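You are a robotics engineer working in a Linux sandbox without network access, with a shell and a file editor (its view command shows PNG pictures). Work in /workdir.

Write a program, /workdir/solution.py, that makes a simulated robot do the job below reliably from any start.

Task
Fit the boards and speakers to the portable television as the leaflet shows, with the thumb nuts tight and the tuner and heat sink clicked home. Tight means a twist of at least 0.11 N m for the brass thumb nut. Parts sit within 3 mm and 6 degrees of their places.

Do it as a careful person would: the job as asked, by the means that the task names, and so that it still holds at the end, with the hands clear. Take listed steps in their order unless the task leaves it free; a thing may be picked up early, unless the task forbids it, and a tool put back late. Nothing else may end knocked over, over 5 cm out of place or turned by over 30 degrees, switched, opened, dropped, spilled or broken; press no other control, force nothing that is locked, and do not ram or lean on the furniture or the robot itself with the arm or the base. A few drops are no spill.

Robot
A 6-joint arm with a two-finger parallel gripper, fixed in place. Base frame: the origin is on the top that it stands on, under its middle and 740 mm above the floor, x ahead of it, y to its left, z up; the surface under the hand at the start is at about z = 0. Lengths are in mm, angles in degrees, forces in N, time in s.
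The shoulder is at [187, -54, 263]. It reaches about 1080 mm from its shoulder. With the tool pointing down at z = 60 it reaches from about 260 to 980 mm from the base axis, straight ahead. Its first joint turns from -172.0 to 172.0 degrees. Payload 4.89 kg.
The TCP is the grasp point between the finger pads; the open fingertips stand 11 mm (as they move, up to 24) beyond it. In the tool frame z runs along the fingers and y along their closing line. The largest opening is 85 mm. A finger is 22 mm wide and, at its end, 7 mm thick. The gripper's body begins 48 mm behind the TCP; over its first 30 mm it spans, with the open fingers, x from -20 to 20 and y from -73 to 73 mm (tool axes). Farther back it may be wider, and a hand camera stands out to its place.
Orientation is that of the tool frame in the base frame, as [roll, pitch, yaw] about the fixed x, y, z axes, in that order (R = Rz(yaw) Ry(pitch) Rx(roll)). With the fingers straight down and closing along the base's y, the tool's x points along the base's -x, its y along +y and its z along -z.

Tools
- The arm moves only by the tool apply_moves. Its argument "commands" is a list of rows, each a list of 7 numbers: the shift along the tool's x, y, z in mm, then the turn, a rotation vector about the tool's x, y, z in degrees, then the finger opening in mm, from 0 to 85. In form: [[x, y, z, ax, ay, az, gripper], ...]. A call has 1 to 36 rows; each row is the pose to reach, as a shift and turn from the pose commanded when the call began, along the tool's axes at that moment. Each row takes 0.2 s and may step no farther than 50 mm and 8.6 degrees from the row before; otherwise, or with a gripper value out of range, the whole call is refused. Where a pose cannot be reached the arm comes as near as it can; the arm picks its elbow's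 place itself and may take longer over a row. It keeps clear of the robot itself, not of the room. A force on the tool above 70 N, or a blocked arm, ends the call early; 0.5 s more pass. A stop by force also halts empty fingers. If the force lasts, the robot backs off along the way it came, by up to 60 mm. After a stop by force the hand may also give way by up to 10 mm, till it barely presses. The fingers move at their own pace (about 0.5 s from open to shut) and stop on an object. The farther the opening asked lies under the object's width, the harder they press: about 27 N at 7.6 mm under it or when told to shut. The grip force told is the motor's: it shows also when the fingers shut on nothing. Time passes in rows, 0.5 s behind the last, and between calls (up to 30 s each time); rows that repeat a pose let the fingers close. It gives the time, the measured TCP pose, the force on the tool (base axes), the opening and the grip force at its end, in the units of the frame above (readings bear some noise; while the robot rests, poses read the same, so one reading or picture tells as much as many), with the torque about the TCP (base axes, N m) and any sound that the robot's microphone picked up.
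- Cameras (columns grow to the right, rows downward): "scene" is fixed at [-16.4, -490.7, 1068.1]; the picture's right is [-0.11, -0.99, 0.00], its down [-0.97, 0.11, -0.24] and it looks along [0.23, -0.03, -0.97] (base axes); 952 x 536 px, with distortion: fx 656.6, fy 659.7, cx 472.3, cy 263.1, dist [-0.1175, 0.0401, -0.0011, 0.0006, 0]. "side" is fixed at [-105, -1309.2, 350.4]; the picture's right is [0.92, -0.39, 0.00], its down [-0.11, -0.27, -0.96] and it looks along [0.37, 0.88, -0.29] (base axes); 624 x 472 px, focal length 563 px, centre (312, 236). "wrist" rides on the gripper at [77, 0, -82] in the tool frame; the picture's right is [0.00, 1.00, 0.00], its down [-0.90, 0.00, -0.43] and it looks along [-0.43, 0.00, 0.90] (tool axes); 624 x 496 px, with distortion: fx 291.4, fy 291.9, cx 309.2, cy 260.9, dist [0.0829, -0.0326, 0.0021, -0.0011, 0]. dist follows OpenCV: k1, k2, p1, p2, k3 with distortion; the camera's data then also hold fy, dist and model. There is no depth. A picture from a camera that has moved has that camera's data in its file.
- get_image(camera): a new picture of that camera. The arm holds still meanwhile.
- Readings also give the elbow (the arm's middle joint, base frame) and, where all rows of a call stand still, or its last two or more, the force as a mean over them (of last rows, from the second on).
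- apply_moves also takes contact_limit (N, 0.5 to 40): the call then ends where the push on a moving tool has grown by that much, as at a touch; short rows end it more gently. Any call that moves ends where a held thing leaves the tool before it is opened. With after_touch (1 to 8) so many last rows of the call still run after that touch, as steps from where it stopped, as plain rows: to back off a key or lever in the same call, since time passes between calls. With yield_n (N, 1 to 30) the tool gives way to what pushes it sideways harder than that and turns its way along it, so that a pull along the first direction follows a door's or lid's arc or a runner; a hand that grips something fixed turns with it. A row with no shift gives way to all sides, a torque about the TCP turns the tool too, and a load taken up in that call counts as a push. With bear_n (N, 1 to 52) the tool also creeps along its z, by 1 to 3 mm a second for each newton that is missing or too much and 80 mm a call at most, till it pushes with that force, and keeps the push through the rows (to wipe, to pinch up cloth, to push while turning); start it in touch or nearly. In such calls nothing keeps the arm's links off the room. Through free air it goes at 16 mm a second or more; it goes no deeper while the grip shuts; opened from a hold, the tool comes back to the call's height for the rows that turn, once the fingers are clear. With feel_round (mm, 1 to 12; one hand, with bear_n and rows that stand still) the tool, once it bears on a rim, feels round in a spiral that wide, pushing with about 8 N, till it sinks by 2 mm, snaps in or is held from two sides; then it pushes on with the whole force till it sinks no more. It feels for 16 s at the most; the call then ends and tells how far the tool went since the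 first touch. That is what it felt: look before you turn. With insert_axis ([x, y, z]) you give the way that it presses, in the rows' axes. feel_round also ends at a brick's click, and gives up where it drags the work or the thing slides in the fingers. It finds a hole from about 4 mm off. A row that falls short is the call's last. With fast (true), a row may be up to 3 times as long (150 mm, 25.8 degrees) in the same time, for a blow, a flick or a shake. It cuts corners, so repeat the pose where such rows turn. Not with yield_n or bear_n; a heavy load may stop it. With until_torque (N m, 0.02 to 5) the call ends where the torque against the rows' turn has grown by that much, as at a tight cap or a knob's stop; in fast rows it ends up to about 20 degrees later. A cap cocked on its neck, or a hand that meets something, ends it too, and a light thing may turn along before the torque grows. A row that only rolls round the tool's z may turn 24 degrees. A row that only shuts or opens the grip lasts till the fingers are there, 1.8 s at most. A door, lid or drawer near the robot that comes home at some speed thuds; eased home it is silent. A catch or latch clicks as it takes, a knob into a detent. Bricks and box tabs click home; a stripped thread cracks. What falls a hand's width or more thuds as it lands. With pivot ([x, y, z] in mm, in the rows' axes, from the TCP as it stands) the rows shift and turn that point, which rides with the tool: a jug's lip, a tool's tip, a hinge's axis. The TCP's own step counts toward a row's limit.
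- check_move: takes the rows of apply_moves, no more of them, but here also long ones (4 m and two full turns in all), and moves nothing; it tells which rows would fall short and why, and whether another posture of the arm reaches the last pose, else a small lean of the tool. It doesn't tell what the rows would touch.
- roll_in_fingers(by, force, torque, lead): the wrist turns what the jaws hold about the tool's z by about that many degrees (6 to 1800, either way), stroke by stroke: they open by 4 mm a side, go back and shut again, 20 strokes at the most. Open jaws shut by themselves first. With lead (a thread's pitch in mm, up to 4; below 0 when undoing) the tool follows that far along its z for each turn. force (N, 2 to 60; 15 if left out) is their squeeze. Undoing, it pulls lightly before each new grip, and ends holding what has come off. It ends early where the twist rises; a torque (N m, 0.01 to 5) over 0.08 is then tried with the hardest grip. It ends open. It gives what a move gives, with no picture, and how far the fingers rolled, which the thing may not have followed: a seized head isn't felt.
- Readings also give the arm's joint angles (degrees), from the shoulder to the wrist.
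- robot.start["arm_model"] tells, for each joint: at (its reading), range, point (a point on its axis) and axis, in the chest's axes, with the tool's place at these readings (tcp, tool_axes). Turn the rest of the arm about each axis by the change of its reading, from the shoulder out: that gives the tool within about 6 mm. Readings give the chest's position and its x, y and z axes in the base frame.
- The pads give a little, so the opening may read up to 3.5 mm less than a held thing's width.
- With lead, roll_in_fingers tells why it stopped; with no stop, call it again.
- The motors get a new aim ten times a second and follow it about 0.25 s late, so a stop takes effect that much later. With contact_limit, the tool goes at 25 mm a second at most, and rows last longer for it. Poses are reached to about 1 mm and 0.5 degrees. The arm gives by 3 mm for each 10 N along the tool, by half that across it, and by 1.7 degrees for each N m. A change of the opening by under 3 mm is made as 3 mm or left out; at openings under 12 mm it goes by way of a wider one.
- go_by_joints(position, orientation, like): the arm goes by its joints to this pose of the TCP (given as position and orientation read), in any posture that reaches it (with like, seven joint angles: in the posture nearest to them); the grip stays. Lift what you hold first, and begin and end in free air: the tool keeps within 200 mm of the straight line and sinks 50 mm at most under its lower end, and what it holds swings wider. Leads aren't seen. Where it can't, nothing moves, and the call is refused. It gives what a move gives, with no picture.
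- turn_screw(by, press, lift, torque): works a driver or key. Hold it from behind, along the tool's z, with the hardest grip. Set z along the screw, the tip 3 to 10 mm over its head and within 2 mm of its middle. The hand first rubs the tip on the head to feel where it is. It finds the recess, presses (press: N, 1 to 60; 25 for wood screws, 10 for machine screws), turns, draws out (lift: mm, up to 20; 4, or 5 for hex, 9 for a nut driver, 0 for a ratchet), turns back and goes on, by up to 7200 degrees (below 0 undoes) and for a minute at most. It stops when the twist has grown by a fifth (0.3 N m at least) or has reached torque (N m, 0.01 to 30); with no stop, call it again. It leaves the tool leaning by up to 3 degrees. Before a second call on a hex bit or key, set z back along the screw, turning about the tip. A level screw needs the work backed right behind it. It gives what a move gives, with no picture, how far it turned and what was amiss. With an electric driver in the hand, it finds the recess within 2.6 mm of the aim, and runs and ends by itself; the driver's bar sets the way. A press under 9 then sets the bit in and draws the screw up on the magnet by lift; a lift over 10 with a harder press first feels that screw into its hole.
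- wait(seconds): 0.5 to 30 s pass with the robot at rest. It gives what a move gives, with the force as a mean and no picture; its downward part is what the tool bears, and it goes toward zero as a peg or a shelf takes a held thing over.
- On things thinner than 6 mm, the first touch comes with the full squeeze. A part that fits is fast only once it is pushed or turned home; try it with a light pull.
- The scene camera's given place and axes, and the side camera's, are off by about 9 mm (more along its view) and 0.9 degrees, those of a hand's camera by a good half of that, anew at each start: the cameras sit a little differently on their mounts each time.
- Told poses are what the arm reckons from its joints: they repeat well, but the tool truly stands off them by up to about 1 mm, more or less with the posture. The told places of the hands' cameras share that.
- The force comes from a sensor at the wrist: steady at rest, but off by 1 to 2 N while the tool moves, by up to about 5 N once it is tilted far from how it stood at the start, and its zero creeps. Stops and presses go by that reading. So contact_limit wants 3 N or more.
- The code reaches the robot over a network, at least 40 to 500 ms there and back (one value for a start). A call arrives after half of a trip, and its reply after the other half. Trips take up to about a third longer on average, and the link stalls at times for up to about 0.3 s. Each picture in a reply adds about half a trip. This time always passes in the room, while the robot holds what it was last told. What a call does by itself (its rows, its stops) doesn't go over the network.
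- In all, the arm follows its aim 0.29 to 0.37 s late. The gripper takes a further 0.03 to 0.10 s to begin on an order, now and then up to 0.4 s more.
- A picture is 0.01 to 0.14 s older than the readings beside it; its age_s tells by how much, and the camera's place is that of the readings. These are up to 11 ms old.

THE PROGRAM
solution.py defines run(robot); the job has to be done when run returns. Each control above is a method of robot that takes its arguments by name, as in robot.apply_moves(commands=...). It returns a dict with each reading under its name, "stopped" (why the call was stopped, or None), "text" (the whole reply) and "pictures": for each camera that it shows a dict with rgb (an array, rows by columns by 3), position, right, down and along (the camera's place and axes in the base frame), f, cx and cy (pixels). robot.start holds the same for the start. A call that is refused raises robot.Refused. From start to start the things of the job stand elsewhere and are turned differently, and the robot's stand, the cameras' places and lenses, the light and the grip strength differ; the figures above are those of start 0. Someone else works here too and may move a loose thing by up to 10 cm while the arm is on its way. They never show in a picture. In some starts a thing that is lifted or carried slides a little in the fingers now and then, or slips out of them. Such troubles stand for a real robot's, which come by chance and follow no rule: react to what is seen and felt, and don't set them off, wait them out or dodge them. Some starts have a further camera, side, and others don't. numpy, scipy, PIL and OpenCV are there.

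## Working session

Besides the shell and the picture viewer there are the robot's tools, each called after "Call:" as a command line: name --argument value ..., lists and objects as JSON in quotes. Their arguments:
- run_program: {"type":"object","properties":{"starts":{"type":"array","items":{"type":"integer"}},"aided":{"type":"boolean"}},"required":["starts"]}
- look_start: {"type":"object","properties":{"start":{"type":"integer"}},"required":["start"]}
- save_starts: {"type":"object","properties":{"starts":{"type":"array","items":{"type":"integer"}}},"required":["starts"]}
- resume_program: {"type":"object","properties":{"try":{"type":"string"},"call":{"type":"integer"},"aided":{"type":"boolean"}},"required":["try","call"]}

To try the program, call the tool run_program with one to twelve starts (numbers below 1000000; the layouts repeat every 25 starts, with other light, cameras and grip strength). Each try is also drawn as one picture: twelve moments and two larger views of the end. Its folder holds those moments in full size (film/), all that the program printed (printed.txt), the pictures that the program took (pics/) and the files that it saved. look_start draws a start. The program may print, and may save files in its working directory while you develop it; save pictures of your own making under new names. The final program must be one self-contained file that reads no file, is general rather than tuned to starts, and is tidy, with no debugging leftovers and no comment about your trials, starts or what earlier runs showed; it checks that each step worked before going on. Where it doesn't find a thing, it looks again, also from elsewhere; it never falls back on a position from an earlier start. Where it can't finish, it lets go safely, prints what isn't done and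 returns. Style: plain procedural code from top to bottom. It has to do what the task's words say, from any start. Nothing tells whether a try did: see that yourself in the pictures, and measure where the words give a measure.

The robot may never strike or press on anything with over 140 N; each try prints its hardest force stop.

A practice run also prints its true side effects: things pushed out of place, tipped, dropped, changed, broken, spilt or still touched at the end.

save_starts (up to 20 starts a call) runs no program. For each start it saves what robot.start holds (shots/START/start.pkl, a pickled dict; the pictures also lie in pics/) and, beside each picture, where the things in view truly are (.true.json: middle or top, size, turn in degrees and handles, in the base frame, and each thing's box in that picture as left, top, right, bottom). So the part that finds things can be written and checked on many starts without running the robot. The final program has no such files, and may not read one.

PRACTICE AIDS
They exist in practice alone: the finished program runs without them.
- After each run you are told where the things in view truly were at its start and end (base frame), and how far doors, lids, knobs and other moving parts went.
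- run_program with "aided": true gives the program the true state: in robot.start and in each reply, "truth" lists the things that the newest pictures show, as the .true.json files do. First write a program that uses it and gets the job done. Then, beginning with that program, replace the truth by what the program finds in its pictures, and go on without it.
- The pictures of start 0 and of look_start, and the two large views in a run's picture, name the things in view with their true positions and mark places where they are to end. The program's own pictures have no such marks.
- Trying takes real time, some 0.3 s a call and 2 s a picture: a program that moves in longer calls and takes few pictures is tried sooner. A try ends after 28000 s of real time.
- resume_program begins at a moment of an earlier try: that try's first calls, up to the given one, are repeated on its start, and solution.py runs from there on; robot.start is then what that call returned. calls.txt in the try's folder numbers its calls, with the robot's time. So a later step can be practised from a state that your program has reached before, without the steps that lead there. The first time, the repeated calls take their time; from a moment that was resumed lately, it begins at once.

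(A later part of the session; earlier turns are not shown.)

Call:
run_program --starts '[330,333,334,335,336,338]'

```text
start 330: the program ran to its end; ended at 2046 s after 627 calls; force stops 0; side effects: none; picture: runs/024_start330/film.png
truly, at the start (base frame, mm): white spacer middle [220.0, -546.0, 6.0], turned -103.0 degrees; blue bush middle [73.0, -500.0, 5.0], turned -24.0 degrees; white spacer middle [145.0, -686.0, 6.0], turned -79.0 degrees; blue bush middle [184.0, -742.0, 5.0], turned 50.0 degrees; white spacer middle [202.0, -636.0, 6.0], turned -39.0 degrees; blue bush middle [108.0, -722.0, 5.0], turned -93.0 degrees; white spacer middle [170.0, -578.0, 6.0], turned 166.0 degrees; blue bush middle [155.0, -613.0, 5.0], turned 147.0 degrees; slim speaker middle [402.0, 144.0, 12.0], turned 123.0 degrees; slim speaker middle [304.0, -588.0, 12.0], turned -88.0 degrees; brown supply board middle [232.0, -30.0, 28.0], turned 0.0 degrees; green signal board middle [284.0, 120.0, 20.0], turned 73.0 degrees; brass thumb nut middle [254.0, -633.0, 7.0], turned 85.0 degrees; brass thumb nut middle [254.0, -512.0, 7.0], turned 174.0 degrees; brass thumb nut middle [350.0, -585.0, 7.0], turned 13.0 degrees; brass thumb nut middle [376.0, -700.0, 7.0], turned -143.0 degrees
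truly, at the end (base frame, mm): white spacer middle [338.0, -152.0, 40.0], turned -66.0 degrees; blue bush middle [189.0, -150.0, 39.0], turned -41.0 degrees; white spacer middle [265.0, -428.0, 40.0], turned -79.0 degrees; blue bush middle [189.0, -430.0, 39.0], turned 65.0 degrees; white spacer middle [266.0, -252.0, 40.0], turned 22.0 degrees; blue bush middle [189.0, -330.0, 39.0], turned -34.0 degrees; white spacer middle [337.0, -328.0, 40.0], turned 165.0 degrees; blue bush middle [189.0, -250.0, 39.0], turned 116.0 degrees; slim speaker middle [189.0, -380.0, 47.0], turned 90.0 degrees; slim speaker middle [189.0, -200.0, 47.0], turned -90.0 degrees; brown supply board middle [337.0, -240.0, 58.0], turned -90.0 degrees; green signal board middle [266.0, -340.0, 53.0], turned -90.0 degrees; brass thumb nut middle [265.0, -252.0, 54.0], turned 21.0 degrees; brass thumb nut middle [337.0, -152.0, 54.0], turned -15.0 degrees; brass thumb nut middle [337.0, -328.0, 54.0], turned 30.0 degrees; brass thumb nut middle [265.0, -428.0, 54.0], turned -119.0 degrees
All parts are fitted.

start 333: the program ran to its end; ended at 1664 s after 555 calls; force stops 0; side effects: none; picture: runs/024_start333/film.png
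truly, at the start (base frame, mm): white spacer middle [151.0, -747.0, 6.0], turned -40.0 degrees; blue bush middle [36.0, -544.0, 5.0], turned 113.0 degrees; white spacer middle [229.0, -804.0, 6.0], turned -154.0 degrees; blue bush middle [98.0, -541.0, 5.0], turned -144.0 degrees; white spacer middle [31.0, -590.0, 6.0], turned 94.0 degrees; blue bush middle [185.0, -692.0, 5.0], turned 33.0 degrees; white spacer middle [97.0, -587.0, 6.0], turned -176.0 degrees; blue bush middle [44.0, -726.0, 5.0], turned 79.0 degrees; slim speaker middle [390.0, -82.0, 12.0], turned 93.0 degrees; slim speaker middle [462.0, -723.0, 12.0], turned 169.0 degrees; brown supply board middle [232.0, -180.0, 28.0], turned 0.0 degrees; green signal board middle [232.0, -90.0, 23.0], turned 0.0 degrees; brass thumb nut middle [366.0, -716.0, 7.0], turned -76.0 degrees; brass thumb nut middle [331.0, -822.0, 7.0], turned 159.0 degrees; brass thumb nut middle [318.0, -686.0, 7.0], turned -16.0 degrees; brass thumb nut middle [317.0, -740.0, 7.0], turned -145.0 degrees
truly, at the end (base frame, mm): white spacer middle [337.0, -479.0, 40.0], turned -54.0 degrees; blue bush middle [189.0, -400.0, 39.0], turned 125.0 degrees; white spacer middle [265.0, -579.0, 40.0], turned 177.0 degrees; blue bush middle [189.0, -300.0, 39.0], turned -160.0 degrees; white spacer middle [265.0, -402.0, 40.0], turned 111.0 degrees; blue bush middle [189.0, -480.0, 39.0], turned -2.0 degrees; white spacer middle [337.0, -302.0, 40.0], turned -115.0 degrees; blue bush middle [189.0, -580.0, 39.0], turned 109.0 degrees; slim speaker middle [190.0, -351.0, 47.0], turned 90.0 degrees; slim speaker middle [188.0, -529.0, 47.0], turned 90.0 degrees; brown supply board middle [337.0, -390.0, 58.0], turned -90.0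 degrees; green signal board middle [265.0, -490.0, 53.0], turned -90.0 degrees; brass thumb nut middle [337.0, -478.0, 54.0], turned -139.0 degrees; brass thumb nut middle [265.0, -578.0, 54.0], turned 65.0 degrees; brass thumb nut middle [337.0, -302.0, 54.0], turned -82.0 degrees; brass thumb nut middle [265.0, -402.0, 54.0], turned 133.0 degrees
All parts are fitted.

start 334: the program ran to its end; ended at 1420 s after 515 calls; force stops 0; side effects: none; picture: runs/024_start334/film.png
truly, at the start (base frame, mm): white spacer middle [182.0, -669.0, 6.0], turned -74.0 degrees; blue bush middle [229.0, -676.0, 5.0], turned 60.0 degrees; white spacer middle [138.0, -708.0, 6.0], turned 121.0 degrees; blue bush middle [90.0, -732.0, 5.0], turned 21.0 degrees; white spacer middle [127.0, -592.0, 6.0], turned 117.0 degrees; blue bush middle [167.0, -836.0, 5.0], turned -41.0 degrees; white spacer middle [217.0, -843.0, 6.0], turned 67.0 degrees; blue bush middle [210.0, -724.0, 5.0], turned 92.0 degrees; slim speaker middle [510.0, -29.0, 12.0], turned 135.0 degrees; slim speaker middle [423.0, -716.0, 12.0], turned -86.0 degrees; brown supply board middle [282.0, -180.0, 28.0], turned 0.0 degrees; green signal board middle [296.0, -6.0, 10.0], turned -83.0 degrees; brass thumb nut middle [315.0, -662.0, 7.0], turned -129.0 degrees; brass thumb nut middle [364.0, -809.0, 7.0], turned 134.0 degrees; brass thumb nut middle [285.0, -720.0, 7.0], turned -150.0 degrees; brass thumb nut middle [367.0, -658.0, 7.0], turned 1.0 degrees
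truly, at the end (base frame, mm): white spacer middle [387.0, -478.0, 40.0], turned -59.0 degrees; blue bush middle [239.0, -300.0, 39.0], turned 119.0 degrees; white spacer middle [316.0, -402.0, 40.0], turned 139.0 degrees; blue bush middle [239.0, -480.0, 39.0], turned 68.0 degrees; white spacer middle [387.0, -302.0, 40.0], turned 119.0 degrees; blue bush middle [239.0, -580.0, 39.0], turned 6.0 degrees; white spacer middle [315.0, -578.0, 40.0], turned 38.0 degrees; blue bush middle [239.0, -400.0, 39.0], turned 89.0 degrees; slim speaker middle [239.0, -529.0, 47.0], turned 90.0 degrees; slim speaker middle [239.0, -350.0, 47.0], turned -90.0 degrees; brown supply board middle [386.0, -390.0, 58.0], turned -90.0 degrees; green signal board middle [316.0, -490.0, 53.0], turned -90.0 degrees; brass thumb nut middle [387.0, -478.0, 54.0], turned -125.0 degrees; brass thumb nut middle [315.0, -578.0, 54.0], turned 71.0 degrees; brass thumb nut middle [315.0, -402.0, 54.0], turned 153.0 degrees; brass thumb nut middle [387.0, -302.0, 54.0], turned 34.0 degrees
All parts are fitted.

start 335: the program ran to its end; ended at 1823 s after 657 calls; force stops 0; side effects: none; picture: runs/024_start335/film.png
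truly, at the start (base frame, mm): white spacer middle [242.0, -815.0, 6.0], turned 139.0 degrees; blue bush middle [238.0, -746.0, 5.0], turned 82.0 degrees; white spacer middle [79.0, -616.0, 6.0], turned 138.0 degrees; blue bush middle [256.0, -689.0, 5.0], turned -180.0 degrees; white spacer middle [146.0, -840.0, 6.0], turned -138.0 degrees; blue bush middle [170.0, -745.0, 5.0], turned 167.0 degrees; white spacer middle [171.0, -664.0, 6.0], turned -71.0 degrees; blue bush middle [146.0, -565.0, 5.0], turned -52.0 degrees; slim speaker middle [465.0, -114.0, 12.0], turned -62.0 degrees; slim speaker middle [491.0, -719.0, 12.0], turned 144.0 degrees; brown supply board middle [282.0, -180.0, 28.0], turned 0.0 degrees; green signal board middle [307.0, 5.0, 10.0], turned -112.0 degrees; brass thumb nut middle [461.0, -531.0, 7.0], turned -176.0 degrees; brass thumb nut middle [304.0, -716.0, 7.0], turned 144.0 degrees; brass thumb nut middle [309.0, -868.0, 7.0], turned -48.0 degrees; brass thumb nut middle [360.0, -825.0, 7.0], turned 147.0 degrees
truly, at the end (base frame, mm): white spacer middle [315.0, -402.0, 40.0], turned -147.0 degrees; blue bush middle [238.0, -746.0, 5.0], turned 82.0 degrees; white spacer middle [387.0, -478.0, 40.0], turned 140.0 degrees; blue bush middle [256.0, -689.0, 5.0], turned -180.0 degrees; white spacer middle [316.0, -578.0, 40.0], turned -136.0 degrees; blue bush middle [170.0, -745.0, 5.0], turned 167.0 degrees; white spacer middle [387.0, -302.0, 40.0], turned -40.0 degrees; blue bush middle [146.0, -565.0, 5.0], turned -52.0 degrees; slim speaker middle [465.0, -114.0, 12.0], turned -62.0 degrees; slim speaker middle [491.0, -719.0, 12.0], turned 144.0 degrees; brown supply board middle [387.0, -390.0, 58.0], turned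 -90.0 degrees; green signal board middle [315.0, -489.0, 53.0], turned -90.0 degrees; brass thumb nut middle [387.0, -302.0, 54.0], turned 176.0 degrees; brass thumb nut middle [387.0, -478.0, 54.0], turned 164.0 degrees; brass thumb nut middle [315.0, -578.0, 54.0], turned -105.0 degrees; brass thumb nut middle [315.0, -402.0, 54.0], turned 72.0 degrees
Not fitted: tuner, heat sink, blue bush, blue bush, blue bush, blue bush, slim speaker, slim speaker

start 336: the program ran to its end; ended at 1553 s after 551 calls; force stops 0; side effects: none; picture: runs/024_start336/film.png
truly, at the start (base frame, mm): white spacer middle [505.0, -156.0, 6.0], turned -113.0 degrees; blue bush middle [493.0, -110.0, 5.0], turned 20.0 degrees; white spacer middle [227.0, -41.0, 6.0], turned -33.0 degrees; blue bush middle [372.0, -213.0, 5.0], turned -104.0 degrees; white spacer middle [418.0, -44.0, 6.0], turned -120.0 degrees; blue bush middle [292.0, -212.0, 5.0], turned 173.0 degrees; white spacer middle [318.0, -118.0, 6.0], turned 146.0 degrees; blue bush middle [376.0, -247.0, 5.0], turned -178.0 degrees; slim speaker middle [1013.0, -428.0, 12.0], turned 25.0 degrees; slim speaker middle [286.0, -464.0, 12.0], turned 87.0 degrees; brown supply board middle [870.0, -282.0, 28.0], turned -90.0 degrees; green signal board middle [1020.0, -281.0, 11.0], turned 178.0 degrees; brass thumb nut middle [395.0, -348.0, 7.0], turned 64.0 degrees; brass thumb nut middle [343.0, -498.0, 7.0], turned 43.0 degrees; brass thumb nut middle [201.0, -301.0, 7.0], turned 175.0 degrees; brass thumb nut middle [304.0, -559.0, 7.0], turned 98.0 degrees
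truly, at the end (base frame, mm): white spacer middle [747.0, -387.0, 40.0], turned -175.0 degrees; blue bush middle [493.0, -110.0, 5.0], turned 20.0 degrees; white spacer middle [472.0, -315.0, 40.0], turned 11.0 degrees; blue bush middle [372.0, -213.0, 5.0], turned -104.0 degrees; white spacer middle [648.0, -315.0, 40.0], turned -87.0 degrees; blue bush middle [292.0, -212.0, 5.0], turned 173.0 degrees; white spacer middle [572.0, -386.0, 40.0], turned 105.0 degrees; blue bush middle [376.0, -247.0, 5.0], turned -178.0 degrees; slim speaker middle [1013.0, -428.0, 12.0], turned 25.0 degrees; slim speaker middle [286.0, -464.0, 12.0], turned 87.0 degrees; brown supply board middle [660.0, -387.0, 58.0], turned 180.0 degrees; green signal board middle [561.0, -315.0, 53.0], turned 180.0 degrees; brass thumb nut middle [572.0, -387.0, 54.0], turned -85.0 degrees; brass thumb nut middle [748.0, -387.0, 54.0], turned 34.0 degrees; brass thumb nut middle [201.0, -301.0, 7.0], turned 175.0 degrees; brass thumb nut middle [304.0, -559.0, 7.0], turned 98.0 degrees
Not fitted: brass thumb nut, brass thumb nut, tuner, heat sink, blue bush, blue bush, blue bush, blue bush, slim speaker, slim speaker

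start 338: the program ran to its end; ended at 1431 s after 479 calls; force stops 0; side effects: none; picture: runs/024_start338/film.png
truly, at the start (base frame, mm): white spacer middle [232.0, -695.0, 6.0], turned -140.0 degrees; blue bush middle [171.0, -765.0, 5.0], turned 5.0 degrees; white spacer middle [112.0, -557.0, 6.0], turned 162.0 degrees; blue bush middle [79.0, -750.0, 5.0], turned 172.0 degrees; white spacer middle [152.0, -681.0, 6.0], turned 1.0 degrees; blue bush middle [204.0, -818.0, 5.0], turned 119.0 degrees; white spacer middle [118.0, -892.0, 6.0], turned 175.0 degrees; blue bush middle [122.0, -720.0, 5.0], turned 78.0 degrees; slim speaker middle [578.0, -133.0, 12.0], turned -66.0 degrees; slim speaker middle [397.0, -753.0, 12.0], turned 7.0 degrees; brown supply board middle [282.0, -180.0, 28.0], turned 0.0 degrees; green signal board middle [326.0, -18.0, 16.0], turned -15.0 degrees; brass thumb nut middle [353.0, -677.0, 7.0], turned -42.0 degrees; brass thumb nut middle [307.0, -861.0, 7.0], turned 119.0 degrees; brass thumb nut middle [290.0, -905.0, 7.0], turned -12.0 degrees; brass thumb nut middle [440.0, -697.0, 7.0], turned -72.0 degrees
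truly, at the end (base frame, mm): white spacer middle [387.0, -478.0, 40.0], turned -125.0 degrees; blue bush middle [171.0, -765.0, 5.0], turned 5.0 degrees; white spacer middle [387.0, -302.0, 40.0], turned 156.0 degrees; blue bush middle [79.0, -750.0, 5.0], turned 172.0 degrees; white spacer middle [315.0, -402.0, 40.0], turned -14.0 degrees; blue bush middle [204.0, -818.0, 5.0], turned 119.0 degrees; white spacer middle [316.0, -578.0, 40.0], turned 177.0 degrees; blue bush middle [122.0, -720.0, 5.0], turned 78.0 degrees; slim speaker middle [578.0, -133.0, 12.0], turned -66.0 degrees; slim speaker middle [397.0, -753.0, 12.0], turned 7.0 degrees; brown supply board middle [387.0, -390.0, 58.0], turned -90.0 degrees; green signal board middle [316.0, -489.0, 53.0], turned -90.0 degrees; brass thumb nut middle [387.0, -302.0, 54.0], turned -8.0 degrees; brass thumb nut middle [315.0, -402.0, 54.0], turned 79.0 degrees; brass thumb nut middle [315.0, -578.0, 54.0], turned -71.0 degrees; brass thumb nut middle [387.0, -478.0, 54.0], turned -124.0 degrees
Not fitted: heat sink, blue bush, blue bush, blue bush, blue bush, slim speaker, slim speaker
```

```bash
cd /workdir; for s in 335; do echo == $s; awk '/KEPT 10/{f=1} f' runs/024_start$s/log.txt | cut -c1-230 | head -90; done
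```

```text
== 335
[323 1191] KEPT 10
[328 1200] look tuner [ 308.53 -661.87    0.     90.18    0.  ] 0.64 grip 15.0 24 cost 40.7 1
[329 1200] hover [ 309.34 -661.68    0.     90.16    0.  ] 0.65
[331 1203] creep [ 0.16 -0.23 -0.11] [-0.4, 1.0, 0.3]  None
[333 1204] grip 23.9 28.8 [-0.6, 1.3, 0.5] [-0.2  -0.66  0.    0.    0.    1.35] 0.57
[334 1206] creep [ 0.16 -0.23 -0.21] [-0.4, 0.5, -0.2]  None
[338 1214] hand [-0.24  0.19 -0.14 -0.09  0.04  0.08] 0.65  23.9
[338 1214] tv [-0.   -0.52  0.23 -0.02  0.01 -0.02] 0.83
[340 1218] creep [0.23 0.85 5.07] [-0.7, 1.4, 0.5] stopped in row 6: the force on None
[341 1222] creep [ 0.02  0.92 15.6 ] [-0.7, 0.7, 1.1] stopped in row 18: the force o None
[343 1225] creep [-0.25 -0.37 -0.74] [-0.7, 0.7, -0.9]  None
[345 1227] hand [-0.12 -0.29  0.37  0.62 -0.02 -0.06] 0.65  23.9
[345 1227] tv [-0.4  -0.44  0.15 -0.02  0.02 -0.01] 0.85
[347 1230] creep [-0.42  0.74  6.63] [0.2, 3.1, 0.4] stopped in row 5: the force on None
[348 1235] creep [-0.12  0.92 15.61] [-0.7, 1.3, 2.6] stopped in row 19: the force o None
[350 1238] creep [ 0.51 -0.27 -0.51] [-0.6, 0.3, -0.5]  None
[363 1250] CARRY FAILED 1 None 23.9 [ 197.   -376.3   239.8  -150.1   179.68]
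[375 1258] CARRY FAILED 1 None 23.9 [ 366.4 -256.9  239.8 -119.8  180. ]
[387 1265] CARRY FAILED 1 None 23.9 [ 196.8 -375.7  239.6 -149.8  179.9]
[399 1273] CARRY FAILED 1 None 23.9 [ 366.6 -256.4  240.2 -119.4  179.9]
[411 1281] CARRY FAILED 1 None 23.9 [ 196.9  -376.    239.8  -149.4   179.78]
[412 1289] creep [ 0.66 -0.27 66.48] [-0.6, 0.3, 0.3] stopped in row 36: the force o None
[412 1289] PUT ASIDE [ 204.97 -371.35   37.29 -148.24    0.79] 0
[420 1298] stray tuner [(93, 0.18), (88, 0.16), (87, 0.16), (87, 0.15), (88, 0.15), (88, 0.14), (179, 0.1)] [ 220.81 -381.6    41.83  -89.59   92.71] 0.28
[420 1298] NOT SEEN tuner
[426 1317] stray tuner [(179, 0.57), (0, 0.47), (0, 0.47), (180, 0.47), (1, 0.46), (0, 0.46), (11, 0.42)] [ 137.93 -393.27   15.76   16.67  179.37] 0.61
[428 1335] look tuner [ 137.94 -393.19   16.     16.67  180.  ] 0.61 grip 97.3 24.0 cost 278.27 1
[429 1335] hover [ 138.12 -393.     15.7    16.63  179.77] 0.5
[431 1339] creep [ 0.07 -0.09  0.02] [0.2, 1.0, 1.4]  None
[433 1341] grip 23.9 34.5 [0.2, 1.4, 1.6] [ 0.01  0.04 -0.    0.    0.02 -0.3 ] 0.57
[434 1343] creep [0.27 0.01 0.02] [-0.3, 1.6, 1.4]  None
[434 1343] CARRY FAILED 0 None 23.9 [ 146.3 -390.8   42.2   16.7  146.8]
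[437 1352] hand [-0.02 -0.67 -1.1   0.36  0.03 -0.04] 0.53  23.9
[438 1355] creep [ 0.37 -0.07  1.29] [-0.4, 2.0, 3.0]  None
[438 1355] PUT ASIDE [  78.29 -531.15   19.41  -68.99   89.64] 0
[446 1368] stray tuner [(89, 0.61), (89, 0.57), (88, 0.57), (90, 0.5), (92, 0.49), (92, 0.35), (91, 0.35)] [  77.75 -531.26   17.35  -50.3    88.68] 0.49
[448 1383] look tuner [  77.75 -531.26   18.    -50.3    90.  ] 0.49 grip 78.0 16.0 cost 263.2 1
[449 1383] hover [  77.92 -531.62   17.71  -87.49   89.13] 0.6
[451 1387] creep [-0.28  0.25  0.28] [-0.2, 1.0, 1.3]  None
[453 1388] grip 16.1 25.1 [-0.5, 1.1, 1.2] [ 0.3  -0.29 -0.02  0.09  0.72  0.08] 0.85
[454 1390] creep [-0.18  0.15  0.08] [-0.2, 1.3, 0.8]  None
[454 1390] CARRY FAILED 0 None 16.1 [  80.4  -523.5    36.7     2.4   159.58]
[457 1395] hand [ 0.02  0.03 -0.1  -0.07  0.15  0.06] 0.55  16.1
[458 1399] creep [0.16 0.23 1.09] [0.1, 0.8, 2.0] stopped in row 14: the force o None
[458 1399] PUT ASIDE [  78.16 -530.96   19.12  117.8    90.29] 0.64
[466 1410] stray tuner [(90, 0.6), (89, 0.53), (91, 0.53), (90, 0.51), (92, 0.5), (91, 0.45), (91, 0.45)] [  79.07 -531.4    18.09  -18.62   89.71] 0.62
[468 1429] look tuner [  79.07 -531.4    18.    -18.62   90.  ] 0.62 grip 78.0 16.0 cost 263.8 1
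[469 1429] hover [  80.28 -531.52   18.06  164.15   90.7 ] 0.77
[471 1432] creep [ 0.34 -0.2  -0.34] [-0.6, 0.9, 1.3]  None
[473 1434] grip 16.1 25.2 [-0.5, 0.8, 1.0] [-0.08  0.08 -0.13  0.09 -0.04 -0.08] 0.6
[474 1435] creep [ 0.04 -0.3  -0.14] [-0.3, 1.6, 0.8]  None
[474 1435] CARRY FAILED 0 None 16.1 [  82.3  -523.7    36.8  -179.1   163.99]
[477 1440] hand [-0.3   0.01 -0.13 -0.   -0.16  0.04] 0.51  16.1
[478 1444] creep [-0.15 -0.16  1.19] [-0.4, 1.1, 2.2] stopped in row 14: the force o None
[478 1444] PUT ASIDE [  77.84 -531.29   19.18 -162.97   89.96] 0.66
[486 1455] stray tuner [(90, 0.51), (90, 0.51), (90, 0.51), (90, 0.46), (90, 0.45), (90, 0.44), (89, 0.27)] [  74.36 -532.03   17.54    4.64   90.14] 0.68
[488 1472] look tuner [  74.36 -532.03   18.      4.64   90.  ] 0.68 grip 78.0 16.0 cost 263.53 1
[489 1472] hover [  74.7  -531.64   17.6   -97.18   89.64] 0.57
[491 1476] creep [-0.1  -0.21 -0.3 ] [-0.7, 1.3, 1.5]  None
[493 1477] grip 16.1 30.6 [-0.8, 1.4, 1.4] [-0.01 -0.39 -0.24 -0.1   0.59  0.05] 0.77
[494 1479] creep [-0.   -0.41  0.2 ] [-0.5, 1.6, 0.6]  None
[494 1479] CARRY FAILED 0 None 16.1 [  77.7 -524.2   36.8    0.9  159.4]
[497 1483] hand [ 0.22 -0.04 -0.01  0.01  0.26  0.04] 0.57  16.1
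[498 1487] creep [0.4  0.06 0.73] [-0.2, 1.3, 2.6]  None
[498 1487] PUT ASIDE [  78.43 -531.08   18.71 -161.34   89.95] 0.95
[506 1498] stray tuner [(89, 0.57), (89, 0.57), (88, 0.54), (92, 0.51), (92, 0.49), (91, 0.41), (91, 0.41)] [  79.8  -531.27   17.93  -58.58   89.19] 0.6
[508 1516] look tuner [  79.8  -531.27   18.    -58.58   90.  ] 0.6 grip 78.0 16.0 cost 263.79 1
[509 1516] hover [  80.28 -531.52   18.01   92.55   90.46] 0.67
[511 1521] creep [-0.44 -0.18  0.7 ] [-0.1, 1.5, 1.5]  None
[513 1522] grip 16.1 25.2 [-0.2, 1.5, 1.6] [ 0.05  0.52 -0.14  0.08  0.2   0.17] 0.48
[514 1523] creep [-0.34  0.12  0.4 ] [-0.5, 0.9, 0.7]  None
[514 1523] CARRY FAILED 0 None 16.1 [  82.1  -523.3    37.2  -178.5   159.99]
[517 1528] hand [-0.22  0.   -0.05 -0.04 -0.15 -0.05] 0.49  16.1
[518 1532] creep [-0.22 -0.47  1.74] [-0.5, 1.4, 1.8] stopped in row 14: the force o None
[518 1532] PUT ASIDE [  77.78 -531.64   19.76   96.03   90.14] 0
[526 1544] stray tuner [(90, 0.5), (90, 0.5), (90, 0.46), (90, 0.45), (90, 0.44), (90, 0.28), (90, 0.27)] [  76.55 -532.63   17.48    6.3    90.19] 0.69
[528 1562] look tuner [  76.55 -532.63   18.      6.3    90.  ] 0.69 grip 78.0 16.0 cost 263.54 1
[529 1562] hover [  76.86 -532.07   17.62  -94.52   89.7 ] 0.61
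[531 1566] creep [-0.51 -0.09 -0.44] [-0.3, 1.0, 1.2]  None
[533 1567] grip 16.1 24.0 [-0.1, 1.2, 1.3] [ 0.14 -0.36 -0.21 -0.07  0.63  0.05] 0.6
[534 1569] creep [-0.31  0.01 -0.04] [-0.4, 1.4, 0.7]  None
[534 1569] CARRY FAILED 0 None 16.1 [  79.5 -524.3   36.5    0.7  158.7]
[537 1573] hand [ 0.19 -0.02  0.04 -0.02  0.21 -0.04] 0.58  16.1
[538 1577] creep [-0.24 -0.6   0.26] [-0.6, 1.5, 2.2]  None
[538 1577] PUT ASIDE [  77.68 -531.71   18.25  -35.27   89.87] 1.27
[546 1589] stray tuner [(90, 0.6), (90, 0.56), (91, 0.56), (89, 0.56), (92, 0.53), (91, 0.46), (91, 0.46)] [  79.11 -532.42   17.91  162.16   89.66] 0.66
[548 1606] look tuner [  79.11 -532.42   18.    162.16   90.  ] 0.66 grip 78.0 16.0 cost 263.8 1
[549 1606] hover [  79.4  -532.41   18.02 -129.55   90.17] 0.68
[551 1610] creep [ 0.33 -0.17 -0.17] [-0.3, 1.0, 1.4]  None
[553 1611] grip 16.1 24.2 [-0.5, 1.2, 1.5] [ 0.18 -0.29 -0.21 -0.13 -0.51 -0.01] 0.55
```

```bash
cd /workdir && for s in 336; do echo == $s; awk '/KEPT 8/{f=1} f' runs/024_start$s/log.txt | cut -c1-230 | head -70; done;  for s in 338; do echo == $s; awk '/KEPT 11/{f=1} f' runs/024_start$s/log.txt | cut -c1-230 | head -60; done
```

```text
== 336
[506 1461] KEPT 8
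[506 1461] NOT SEEN brass thumb nut
[509 1465] NOT SEEN brass thumb nut
[512 1472] NOT SEEN brass thumb nut
[515 1478] NOT SEEN brass thumb nut
[518 1483] NOT SEEN brass thumb nut
[521 1489] NOT SEEN brass thumb nut
[524 1495] NOT SEEN brass thumb nut
[527 1501] NOT SEEN brass thumb nut
[530 1507] NOT SEEN brass thumb nut
[533 1513] NOT SEEN brass thumb nut
[536 1519] NOT SEEN brass thumb nut
[539 1526] NOT SEEN brass thumb nut
[542 1532] NOT SEEN brass thumb nut
[545 1539] NOT SEEN brass thumb nut
[548 1546] NOT SEEN brass thumb nut
[551 1552] NOT SEEN brass thumb nut
== 338
[416 1278] KEPT 11
[419 1283] NO PLAN heat sink [ 568.27 -750.44    0.     12.36    0.  ]
[422 1291] NO PLAN heat sink [ 568.04 -750.12    0.     12.08    0.  ]
[425 1298] NO PLAN heat sink [ 568.07 -749.99   -0.     11.86    0.  ]
[431 1313] NO PLAN heat sink [ 568.14 -750.      0.     12.18    0.  ]
[434 1320] NO PLAN heat sink [ 569.78 -749.81    0.     12.02    0.  ]
[437 1328] NO PLAN heat sink [ 568.08 -749.86    0.     12.01    0.  ]
[443 1341] NO PLAN heat sink [ 567.88 -749.85    0.     12.05    0.  ]
[446 1348] NO PLAN heat sink [ 569.8  -749.76    0.     14.05    0.  ]
[449 1356] NO PLAN heat sink [ 568.06 -749.91    0.     11.6     0.  ]
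[455 1369] NO PLAN heat sink [ 568.11 -749.91    0.     12.05    0.  ]
[458 1377] NO PLAN heat sink [ 569.56 -749.51    0.     12.3     0.  ]
[461 1385] NO PLAN heat sink [ 568.28 -749.89    0.     12.12    0.  ]
[467 1401] NO PLAN heat sink [ 567.8  -749.88    0.     11.66    0.  ]
[470 1409] NO PLAN heat sink [ 567.85 -749.8     0.     12.05    0.  ]
[473 1416] NO PLAN heat sink [ 569.79 -749.41    0.     12.23    0.  ]
[479 1431] NO PLAN heat sink [ 568.07 -749.96    0.     12.13    0.  ]
```

```bash
cd /workdir && for s in 330 333 334 335 336 338; do echo == $s; grep -E "SLIP|search|stray|NOT S|MISSED|MOVED|ASIDE|CARRY|NO WAY|NO PLAN|BLOCKED|LEANT|SLID|SHORT|KEPT" runs/024_start$s/log.txt | cut -c1-150 | awk '/KEPT/{printf "%s ", $NF; next} {print}' | head -42; done; cat dev/dv.py
```

```text
== 330
0 [50 114] CARRY FAILED 46 stopped in row 19: the held thing left the tool; the commanded pose is now the measured one 3.2 [ 316.5  -382.    117.8    59
[50 114] SLIP [ 316.5  -382.    117.8    59.9   179.78]
[56 123] search white spacer 3 4 37 [(0.1, [628.0, -546.0, 6.0]), (0.17, [546.0, -534.0, 6.0]), (0.21, [489.0, -500.0, 6.0]), (0.19, [515.0, -499.0, 6
[62 139] stray white spacer [(2, 0.33), (6, 0.23), (92, 0.19), (48, 0.18), (89, 0.17), (44, 0.17), (45, 0.16)] [ 307.98 -404.23   33.64    0.01    1.6
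1 [87 189] stray white spacer [(1, 0.67), (1, 0.67), (1, 0.67), (91, 0.39), (91, 0.35), (44, 0.34), (45, 0.33)] [ 169.04 -578.02   -0.53   -0.      1.2 
2 [112 238] stray white spacer [(2, 0.65), (1, 0.65), (1, 0.64), (43, 0.37), (90, 0.35), (91, 0.35), (43, 0.34)] [ 202.17 -635.52   -0.39    0.01    1.5
3 [137 290] stray white spacer [(1, 0.68), (1, 0.68), (1, 0.68), (44, 0.39), (41, 0.38), (2, 0.38), (44, 0.37)] [ 144.89 -685.48   -0.4    -0.      0.62
4 [169 355] CARRY FAILED 1 stopped in row 8: the held thing left the tool; the commanded pose is now the measured one 46.8 [ 287.5  -29.6   62.9 -179.9 
[169 355] SLIP [ 287.5  -29.6   62.9 -179.9  146.7]
[178 373] stray brown supply board [(0, 0.71), (0, 0.71), (0, 0.71), (0, 0.71), (0, 0.71), (0, 0.71), (0, 0.71)] [250.61 -27.36  16.06   1.81   0.22] 
5 6 [270 631] CARRY FAILED 46 stopped in row 8: the held thing left the tool; the commanded pose is now the measured one 9.5 [ 268.1 -489.9  118.4  108.8 
[270 631] SLIP [ 268.1 -489.9  118.4  108.8  179.9]
[279 648] search brass thumb nut 3 4 242 [(0.49, [245.0, -511.0, 7.0])]
[285 663] stray brass thumb nut [(90, 0.4), (90, 0.4), (48, 0.31), (138, 0.31), (45, 0.29), (174, 0.29), (138, 0.29)] [ 253.94 -510.52    9.07 -164.1 
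[293 690] CARRY FAILED 0 None 14.0 [ 247.   -512.3    37.7   -73.7   179.86]
[293 690] CARRY FAILED 1 None 14.0 [ 247.   -512.3    37.7   -73.7   179.86]
[297 702] PUT ASIDE [ 147.81 -522.73   10.79  159.59   89.96] 0
[305 714] stray brass thumb nut [(89, 0.44), (89, 0.44), (89, 0.44), (139, 0.3), (140, 0.28), (176, 0.27), (134, 0.27)] [ 147.46 -522.63    9.09  101.
7 [346 984] stray brass thumb nut [(2, 0.62), (2, 0.62), (2, 0.61), (45, 0.49), (46, 0.48), (177, 0.47), (137, 0.44)] [ 350.99 -583.79   -0.58   -0.    
[357 1011] hand [-0.1  -0.21 -1.39 -0.01  0.01 -0.  ] 0.21 SLID 18.4
8 [379 1198] stray brass thumb nut [(1, 0.62), (2, 0.62), (3, 0.62), (5, 0.62), (4, 0.58), (47, 0.45), (47, 0.43)] [ 254.19 -632.96    2.07    0.      0
9 [411 1401] stray brass thumb nut [(4, 0.6), (3, 0.6), (5, 0.59), (3, 0.58), (4, 0.49), (47, 0.46), (51, 0.43)] [ 376.03 -698.14   -0.95   -0.04    4.2
10 11 12 13 [529 1848] BLOCKED 15.03
14 15 16 17 == 333
0 1 [70 144] MISSED
[81 163] stray white spacer [(1, 0.67), (1, 0.67), (1, 0.67), (2, 0.41), (92, 0.39), (90, 0.35), (90, 0.34)] [ 150.49 -746.83    0.57    0.      0.73]
2 [106 208] stray white spacer [(2, 0.66), (2, 0.65), (2, 0.65), (90, 0.34), (2, 0.32), (48, 0.31), (47, 0.31)] [ -16.88 -565.34    0.12    0.01    2.21
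3 [131 256] stray white spacer [(1, 0.66), (1, 0.66), (1, 0.66), (1, 0.42), (41, 0.39), (91, 0.37), (89, 0.36)] [ 228.32 -804.44    0.55    0.01    1.34
4 [161 308] MISSED
[172 325] stray brown supply board [(1, 0.48), (0, 0.48), (1, 0.48), (0, 0.48), (1, 0.48), (1, 0.48), (1, 0.48)] [ 231.82 -180.62   15.72   -0.17    0
5 6 7 8 9 10 11 12 13 14 [480 1530] BLOCKED 14.75
15 16 17 [548 1651] BLOCKED 8.12
== 334
0 1 2 3 4 5 6 7 8 9 [297 940] MOVED
10 11 12 13 14 15 16 17 == 335
0 1 2 3 4 5 6 7 8 9 10 [363 1250] CARRY FAILED 1 None 23.9 [ 197.   -376.3   239.8  -150.1   179.68]
[375 1258] CARRY FAILED 1 None 23.9 [ 366.4 -256.9  239.8 -119.8  180. ]
[387 1265] CARRY FAILED 1 None 23.9 [ 196.8 -375.7  239.6 -149.8  179.9]
[399 1273] CARRY FAILED 1 None 23.9 [ 366.6 -256.4  240.2 -119.4  179.9]
[411 1281] CARRY FAILED 1 None 23.9 [ 196.9  -376.    239.8  -149.4   179.78]
[412 1289] PUT ASIDE [ 204.97 -371.35   37.29 -148.24    0.79] 0
[420 1298] stray tuner [(93, 0.18), (88, 0.16), (87, 0.16), (87, 0.15), (88, 0.15), (88, 0.14), (179, 0.1)] [ 220.81 -381.6    41.83  -89.59   92.71] 
[420 1298] NOT SEEN tuner
[426 1317] stray tuner [(179, 0.57), (0, 0.47), (0, 0.47), (180, 0.47), (1, 0.46), (0, 0.46), (11, 0.42)] [ 137.93 -393.27   15.76   16.67  179.37] 0.
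[434 1343] CARRY FAILED 0 None 23.9 [ 146.3 -390.8   42.2   16.7  146.8]
[438 1355] PUT ASIDE [  78.29 -531.15   19.41  -68.99   89.64] 0
[446 1368] stray tuner [(89, 0.61), (89, 0.57), (88, 0.57), (90, 0.5), (92, 0.49), (92, 0.35), (91, 0.35)] [  77.75 -531.26   17.35  -50.3    88.68] 0
[454 1390] CARRY FAILED 0 None 16.1 [  80.4  -523.5    36.7     2.4   159.58]
[458 1399] PUT ASIDE [  78.16 -530.96   19.12  117.8    90.29] 0.64
[466 1410] stray tuner [(90, 0.6), (89, 0.53), (91, 0.53), (90, 0.51), (92, 0.5), (91, 0.45), (91, 0.45)] [  79.07 -531.4    18.09  -18.62   89.71] 0.
[474 1435] CARRY FAILED 0 None 16.1 [  82.3  -523.7    36.8  -179.1   163.99]
[478 1444] PUT ASIDE [  77.84 -531.29   19.18 -162.97   89.96] 0.66
[486 1455] stray tuner [(90, 0.51), (90, 0.51), (90, 0.51), (90, 0.46), (90, 0.45), (90, 0.44), (89, 0.27)] [  74.36 -532.03   17.54    4.64   90.14] 
[494 1479] CARRY FAILED 0 None 16.1 [  77.7 -524.2   36.8    0.9  159.4]
[498 1487] PUT ASIDE [  78.43 -531.08   18.71 -161.34   89.95] 0.95
[506 1498] stray tuner [(89, 0.57), (89, 0.57), (88, 0.54), (92, 0.51), (92, 0.49), (91, 0.41), (91, 0.41)] [  79.8  -531.27   17.93  -58.58   89.19] 
[514 1523] CARRY FAILED 0 None 16.1 [  82.1  -523.3    37.2  -178.5   159.99]
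[518 1532] PUT ASIDE [  77.78 -531.64   19.76   96.03   90.14] 0
[526 1544] stray tuner [(90, 0.5), (90, 0.5), (90, 0.46), (90, 0.45), (90, 0.44), (90, 0.28), (90, 0.27)] [  76.55 -532.63   17.48    6.3    90.19] 0.
[534 1569] CARRY FAILED 0 None 16.1 [  79.5 -524.3   36.5    0.7  158.7]
[538 1577] PUT ASIDE [  77.68 -531.71   18.25  -35.27   89.87] 1.27
[546 1589] stray tuner [(90, 0.6), (90, 0.56), (91, 0.56), (89, 0.56), (92, 0.53), (91, 0.46), (91, 0.46)] [  79.11 -532.42   17.91  162.16   89.66] 0
[554 1613] CARRY FAILED 0 None 16.1 [  82.2 -524.6   36.5 -177.6  160.2]
[566 1623] CARRY FAILED 1 None 16.1 [ 366.2  -256.9   239.7  -143.2   179.68]
[578 1631] CARRY FAILED 1 None 16.1 [ 196.8  -375.7   239.3  -172.9   179.59]
[582 1641] PUT ASIDE [  71.53 -489.38   19.49  163.85   90.07] 0.54
[590 1655] stray tuner [(90, 0.57), (88, 0.55), (90, 0.54), (90, 0.54), (87, 0.5), (90, 0.41), (90, 0.4)] [  70.85 -489.98   17.44   -2.82   90.42] 0.
[619 1724] PUT ASIDE [  77.85 -523.46    1.44  -89.51    0.33] 0
[627 1735] stray tuner [(179, 0.62), (179, 0.61), (1, 0.59), (1, 0.59), (1, 0.57), (1, 0.55), (15, 0.41)] [  78.06 -523.64   15.72   90.97  179.  ] 0.
[635 1757] CARRY FAILED 0 None 36.0 [  85.9 -523.6   35.1    1.2  145.9]
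[640 1776] PUT ASIDE [  71.99 -529.66   18.99  135.91   89.94] 4.13
[657 1823] NOT SEEN tuner
== 336
0 1 [65 133] MOVED
2 3 4 5 6 [222 459] CARRY FAILED 23 stopped in row 12: the held thing left the tool; the commanded pose is now the measured one 10.1 [ 471.9  -386.5   123.3    
[222 459] SLIP [ 471.9  -386.5   123.3    10.3   179.64]
[228 469] search brass thumb nut 3 4 200 []
[231 479] search brass thumb nut 3 4 209 [(0.16, [204.0, -750.0, 7.0]), (0.15, [382.0, -750.0, 7.0]), (0.16, [322.0, -741.0, 7.0]), (0.16, [266.0, -73
[237 495] stray brass thumb nut [(45, 0.26), (43, 0.26), (45, 0.25), (1, 0.25), (174, 0.25), (134, 0.23), (134, 0.21)] [ 445.79 -401.67   35.36   45.0
[251 530] SLIP [ 740.2 -389.7   86.9 -165.2  146.5]
[255 539] search brass thumb nut 3 4 209 [(0.15, [205.0, -749.0, 7.0]), (0.15, [385.0, -743.0, 7.0]), (0.1, [453.0, -741.0, 7.0]), (0.16, [271.0, -740
[261 554] stray brass thumb nut [(179, 0.43), (2, 0.43), (174, 0.3), (140, 0.29), (46, 0.29), (2, 0.27), (41, 0.27)] [ 754.63 -407.58   61.79  180.   
[268 578] MISSED
[273 586] search brass thumb nut 3 4 209 [(0.56, [736.0, -476.0, 7.0])]
[279 603] stray brass thumb nut [(89, 0.35), (138, 0.21), (175, 0.21), (175, 0.21), (134, 0.2), (3, 0.2), (134, 0.19)] [ 729.22 -467.92   10.28   -0.5
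[284 624] MISSED
[289 631] search brass thumb nut 3 4 209 [(0.57, [737.0, -477.0, 7.0])]
[295 647] stray brass thumb nut [(90, 0.33), (137, 0.2), (137, 0.2), (177, 0.18), (1, 0.18), (45, 0.17), (175, 0.17)] [ 728.63 -468.87   10.16   -0.03
[300 664] MISSED
[305 671] search brass thumb nut 3 4 209 []
[308 681] search brass thumb nut 3 4 203 []
[311 690] search brass thumb nut 3 4 206 []
[314 699] search brass thumb nut 3 4 194 []
[317 709] search brass thumb nut 3 4 200 []
[320 718] search brass thumb nut 3 4 197 []
[362 825] stray brass thumb nut [(3, 0.5), (3, 0.48), (3, 0.48), (2, 0.47), (44, 0.42), (44, 0.41), (44, 0.41)] [ 344.   -498.37    1.36    0.02    2.
7 [398 1043] search brass thumb nut 2 3 200 [(0.19, [344.0, -498.0, 7.0])]
[402 1057] search brass thumb nut 2 3 391 [(0.19, [344.0, -498.0, 7.0]), (0.11, [496.0, -686.0, 7.0]), (0.2, [418.0, -591.0, 7.0]), (0.2, [402.0, -564
[405 1069] search brass thumb nut 2 3 197 [(0.19, [344.0, -498.0, 7.0]), (0.11, [496.0, -686.0, 7.0]), (0.2, [418.0, -591.0, 7.0]), (0.2, [402.0, -564
[408 1080] search brass thumb nut 2 3 203 [(0.19, [344.0, -498.0, 7.0]), (0.11, [496.0, -686.0, 7.0]), (0.2, [418.0, -591.0, 7.0]), (0.2, [402.0, -564
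[411 1089] search brass thumb nut 2 3 194 [(0.19, [344.0, -498.0, 7.0]), (0.11, [496.0, -686.0, 7.0]), (0.2, [418.0, -591.0, 7.0]), (0.2, [402.0, -564
[414 1098] search brass thumb nut 2 3 206 [(0.19, [344.0, -498.0, 7.0]), (0.11, [496.0, -686.0, 7.0]), (0.2, [418.0, -591.0, 7.0]), (0.2, [402.0, -564
[457 1206] stray brass thumb nut [(89, 0.31), (136, 0.25), (45, 0.25), (136, 0.24), (48, 0.23), (5, 0.23), (177, 0.22)] [ 728.8  -468.13   10.38   -1.
[465 1229] CARRY FAILED 0 None 14.0 [ 736.1 -468.7   39.2   87.9  179.9]
[468 1239] hand [ 0.18  0.05 -2.08  0.01  0.02 -0.  ] 0.28 SLID 14.0
[469 1244] PUT ASIDE [ 562.08 -117.     10.68 -140.98   89.86] 0
[477 1256] stray brass thumb nut [(90, 0.41), (90, 0.41), (177, 0.33), (129, 0.29), (140, 0.28), (90, 0.28), (47, 0.27)] [ 562.09 -118.79   10.01 -143
8 [506 1461] NOT SEEN brass thumb nut
[509 1465] NOT SEEN brass thumb nut
[512 1472] NOT SEEN brass thumb nut
[515 1478] NOT SEEN brass thumb nut
[518 1483] NOT SEEN brass thumb nut
[521 1489] NOT SEEN brass thumb nut
[524 1495] NOT SEEN brass thumb nut
[527 1501] NOT SEEN brass thumb nut
== 338
0 1 2 3 4 [140 237] hand [ 0.2   0.16 -0.41 -3.29 -0.08  0.03] 0.58 SLID 56.0
5 [172 303] MOVED
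6 7 8 9 [320 972] CARRY FAILED 32 stopped in row 11: the held thing left the tool; the commanded pose is now the measured one 10.9 [ 308.   -847.6   116.9    
[320 972] SLIP [ 308.   -847.6   116.9    29.7   169.38]
[329 984] stray brass thumb nut [(3, 0.54), (3, 0.54), (3, 0.54), (176, 0.46), (140, 0.41), (139, 0.4), (140, 0.39)] [ 303.05 -871.78   -0.99    0.03 
10 [387 1228] PUT ASIDE [  77.42 -519.87   -0.33  -89.97    0.06] 0
[395 1239] stray tuner [(0, 0.68), (0, 0.68), (0, 0.65), (1, 0.63), (180, 0.59), (179, 0.58), (18, 0.4)] [  77.13 -520.08   -0.55  -89.49    0.49] 0.7
11 [419 1283] NO PLAN heat sink [ 568.27 -750.44    0.     12.36    0.  ]
[422 1291] NO PLAN heat sink [ 568.04 -750.12    0.     12.08    0.  ]
[425 1298] NO PLAN heat sink [ 568.07 -749.99   -0.     11.86    0.  ]
[431 1313] NO PLAN heat sink [ 568.14 -750.      0.     12.18    0.  ]
[434 1320] NO PLAN heat sink [ 569.78 -749.81    0.     12.02    0.  ]
[437 1328] NO PLAN heat sink [ 568.08 -749.86    0.     12.01    0.  ]
[443 1341] NO PLAN heat sink [ 567.88 -749.85    0.     12.05    0.  ]
[446 1348] NO PLAN heat sink [ 569.8  -749.76    0.     14.05    0.  ]
[449 1356] NO PLAN heat sink [ 568.06 -749.91    0.     11.6     0.  ]
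[455 1369] NO PLAN heat sink [ 568.11 -749.91    0.     12.05    0.  ]
[458 1377] NO PLAN heat sink [ 569.56 -749.51    0.     12.3     0.  ]
[461 1385] NO PLAN heat sink [ 568.28 -749.89    0.     12.12    0.  ]
[467 1401] NO PLAN heat sink [ 567.8  -749.88    0.     11.66    0.  ]
[470 1409] NO PLAN heat sink [ 567.85 -749.8     0.     12.05    0.  ]
[473 1416] NO PLAN heat sink [ 569.79 -749.41    0.     12.23    0.  ]
[479 1431] NO PLAN heat sink [ 568.07 -749.96    0.     12.13    0.  ]
import sys,glob,json,pickle,os
sys.path.insert(0,'/workdir/dev')
exec(''.join(open(f).read() for f in sorted(glob.glob('/workdir/src/[a-x]_*.py'))))
np.set_printoptions(suppress=True,linewidth=200,precision=2)
def told(c):
    T=np.eye(4);T[:3,:3]=Rotation.from_matrix(np.array([c['right'],c['down'],c['along']]).T).as_matrix();T[:3,3]=c['position'];return T
def oldviews(run):
    X,_=pickle.load(open('/workdir/dev/cal0.pkl','rb'));vs=[]
    for o in pickle.load(open(f'/workdir/runs/{run}/out.pkl','rb')):
        v=make_view(o['c'],told(o['c'])@to_pose(X));v.raw=told(o['c']);v.r=o['r']
        T=np.eye(4);T[:3,:3]=Rotation.from_euler('xyz',o['r']['orientation'],degrees=True).as_matrix();T[:3,3]=o['r']['position'];v.screens=[(hand_model(o['r']['opening']),T)];vs.append(v)
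    return vs
def show(view,items,zoom=3,pad=12,size=None,gain=1):
    pts=[edges_seen(m,p,view) for m,p in items];allp=np.concatenate([p[1] for p in pts])
    if not len(allp): return np.zeros((size or 50,size or 50,3),np.uint8)
    lo=allp.min(0)-pad;hi=allp.max(0)+pad
    if size: zoom=size/max(hi-lo);mid=(lo+hi)/2;lo=mid-size/zoom/2;dim=(size,size)
    else: dim=tuple(((hi-lo)*zoom).astype(int))
    M=np.array([[zoom,0,-lo[0]*zoom],[0,zoom,-lo[1]*zoom]])
    im=cv2.warpAffine(np.clip(255*(view.rgb[:,:,::-1]/255)**(1/gain),0,255).astype(np.uint8),M,dim,flags=cv2.INTER_CUBIC)
    for q in allp: cv2.circle(im,tuple(np.round((q-lo)*zoom*16).astype(int)),16,(255,0,255),-1,cv2.LINE_AA,4)
    return im
def sheet(ims,cols,name='a'):
    h=max(i.shape[0] for i in ims);w=max(i.shape[1] for i in ims)
    out=np.zeros((h*((len(ims)+cols-1)//cols),w*cols,3),np.uint8)
    for k,i in enumerate(ims): out[k//cols*h:k//cols*h+i.shape[0],k%cols*w:k%cols*w+i.shape[1]]=i
    cv2.imwrite(f'/workdir/pics/{name}.png',out)
def rp(p): return np.r_[p[:3,3],heading(p),tilt(p)]
def measure_rect(views,pose,L,Wd,x,y,z,sign,kind=None,zs=0.01):
    kind=kind or oblong;v=np.array([L,Wd,x,y,z],float)
    for reach in (4,3,2,1.5,1.5):
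        m=make_model([mark(kind(*v[:4]),v[4],sign)],1.5);A=[];b=[]
        for view in views:
            s,px,n=edges_seen(m,pose,view)
            if not len(s): continue
            o,c=find_edges(view,px,n,m.sign[s],reach);P=m.points[s];J=[]
            for d in (np.c_[(P[:,0]-v[2])/v[0],0*P[:,:2]],np.c_[0*P[:,0],(P[:,1]-v[3])/v[1],0*P[:,0]],[1,0,0],[0,1,0],[0,0,1]):
                J.append(((project(view,carry(pose,P+.01*np.array(d)))-px)*n).sum(1)/.01)
            w=np.sqrt(c/(1+(o/reach*2)**2)**2);A.append(np.transpose(J)*w[:,None]);b.append(o*w)
        if not A: return None
        A=np.concatenate(A);b=np.concatenate(b);v+=np.linalg.solve(A.T@A+np.diag([.01,.01,.01,.01,1/zs**2]),A.T@b)
    return v
log=print
class Lazy:
    def __init__(s,run):
        s.d=glob.glob(f'/workdir/runs/{run}')[0];V,S=pickle.load(open(s.d+'/views.pkl','rb'));vars(state).update(S);convert(0);state.parts=[];state.held=None;s.S=S
        s.V={o['call']:o for o in V}
        fs=sorted((f for f in glob.glob(s.d+'/pics/*_wrist.png') if not f.endswith('/000_wrist.png')),key=lambda f:int(os.path.basename(f).split('_')[0]))
        if len(fs)!=len(V): print('pics',len(fs),len(V))
        s.F=dict(zip(s.V,fs))
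    def __contains__(s,c): return c in s.F
    def __getitem__(s,call):
        f,o=s.F[call],s.V[call];c=json.load(open(f[:-3]+'json'));c['rgb']=cv2.imread(f)[:,:,::-1]
        v=make_view(c,o['told']@s.S['mount'],[(hand_model(o['opening']),o['tool'])]);v.told=o['told'];v.tool=o['tool'];v.call=call;v.file=f;return v
def loadrun(run):
    L=Lazy(run);return [L[c] for c in L.F]
NAMES={'white spacer':'spacer','blue bush':'bush','brass thumb nut':'nut','brown supply board':'brown','green signal board':'green','silver tuner':'tuner','black heat sink':'sink','slim speaker':'speaker'}
def truth(start):
    out=[]
    for f in glob.glob(f'/workdir/shots/{start%25}/pics/*.true.json'):
        for t in json.load(open(f))['things']:
            if t['name'] in NAMES and not any(o[0]==NAMES[t['name']] and norm(np.subtract(o[1],t['centre']))<3 for o in out): out.append((NAMES[t['name']],np.array(t['centre']),t['yaw'],t.get('tilt',0)))
    return out
def convert(n):
    if 'fixtures' in vars(state):
        f=vars(state).pop('fixtures');place_room(state.tv,f[5][1]);state.spurned=set()
    else: place_room(state.tv,state.room[5][1])
    state.spurned=set();state.built=[(k.model,state.tv@p) for k,p in STEPS[:n]]
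def loadstate(run,n):
    S,_=pickle.load(open(f'/workdir/runs/{run}/state_{n}.pkl','rb'));vars(state).update(S);convert(n)
    for p in state.parts: p.kind=[k for k in vars(KINDS).values() if k.name==p.kind.name][0]
```

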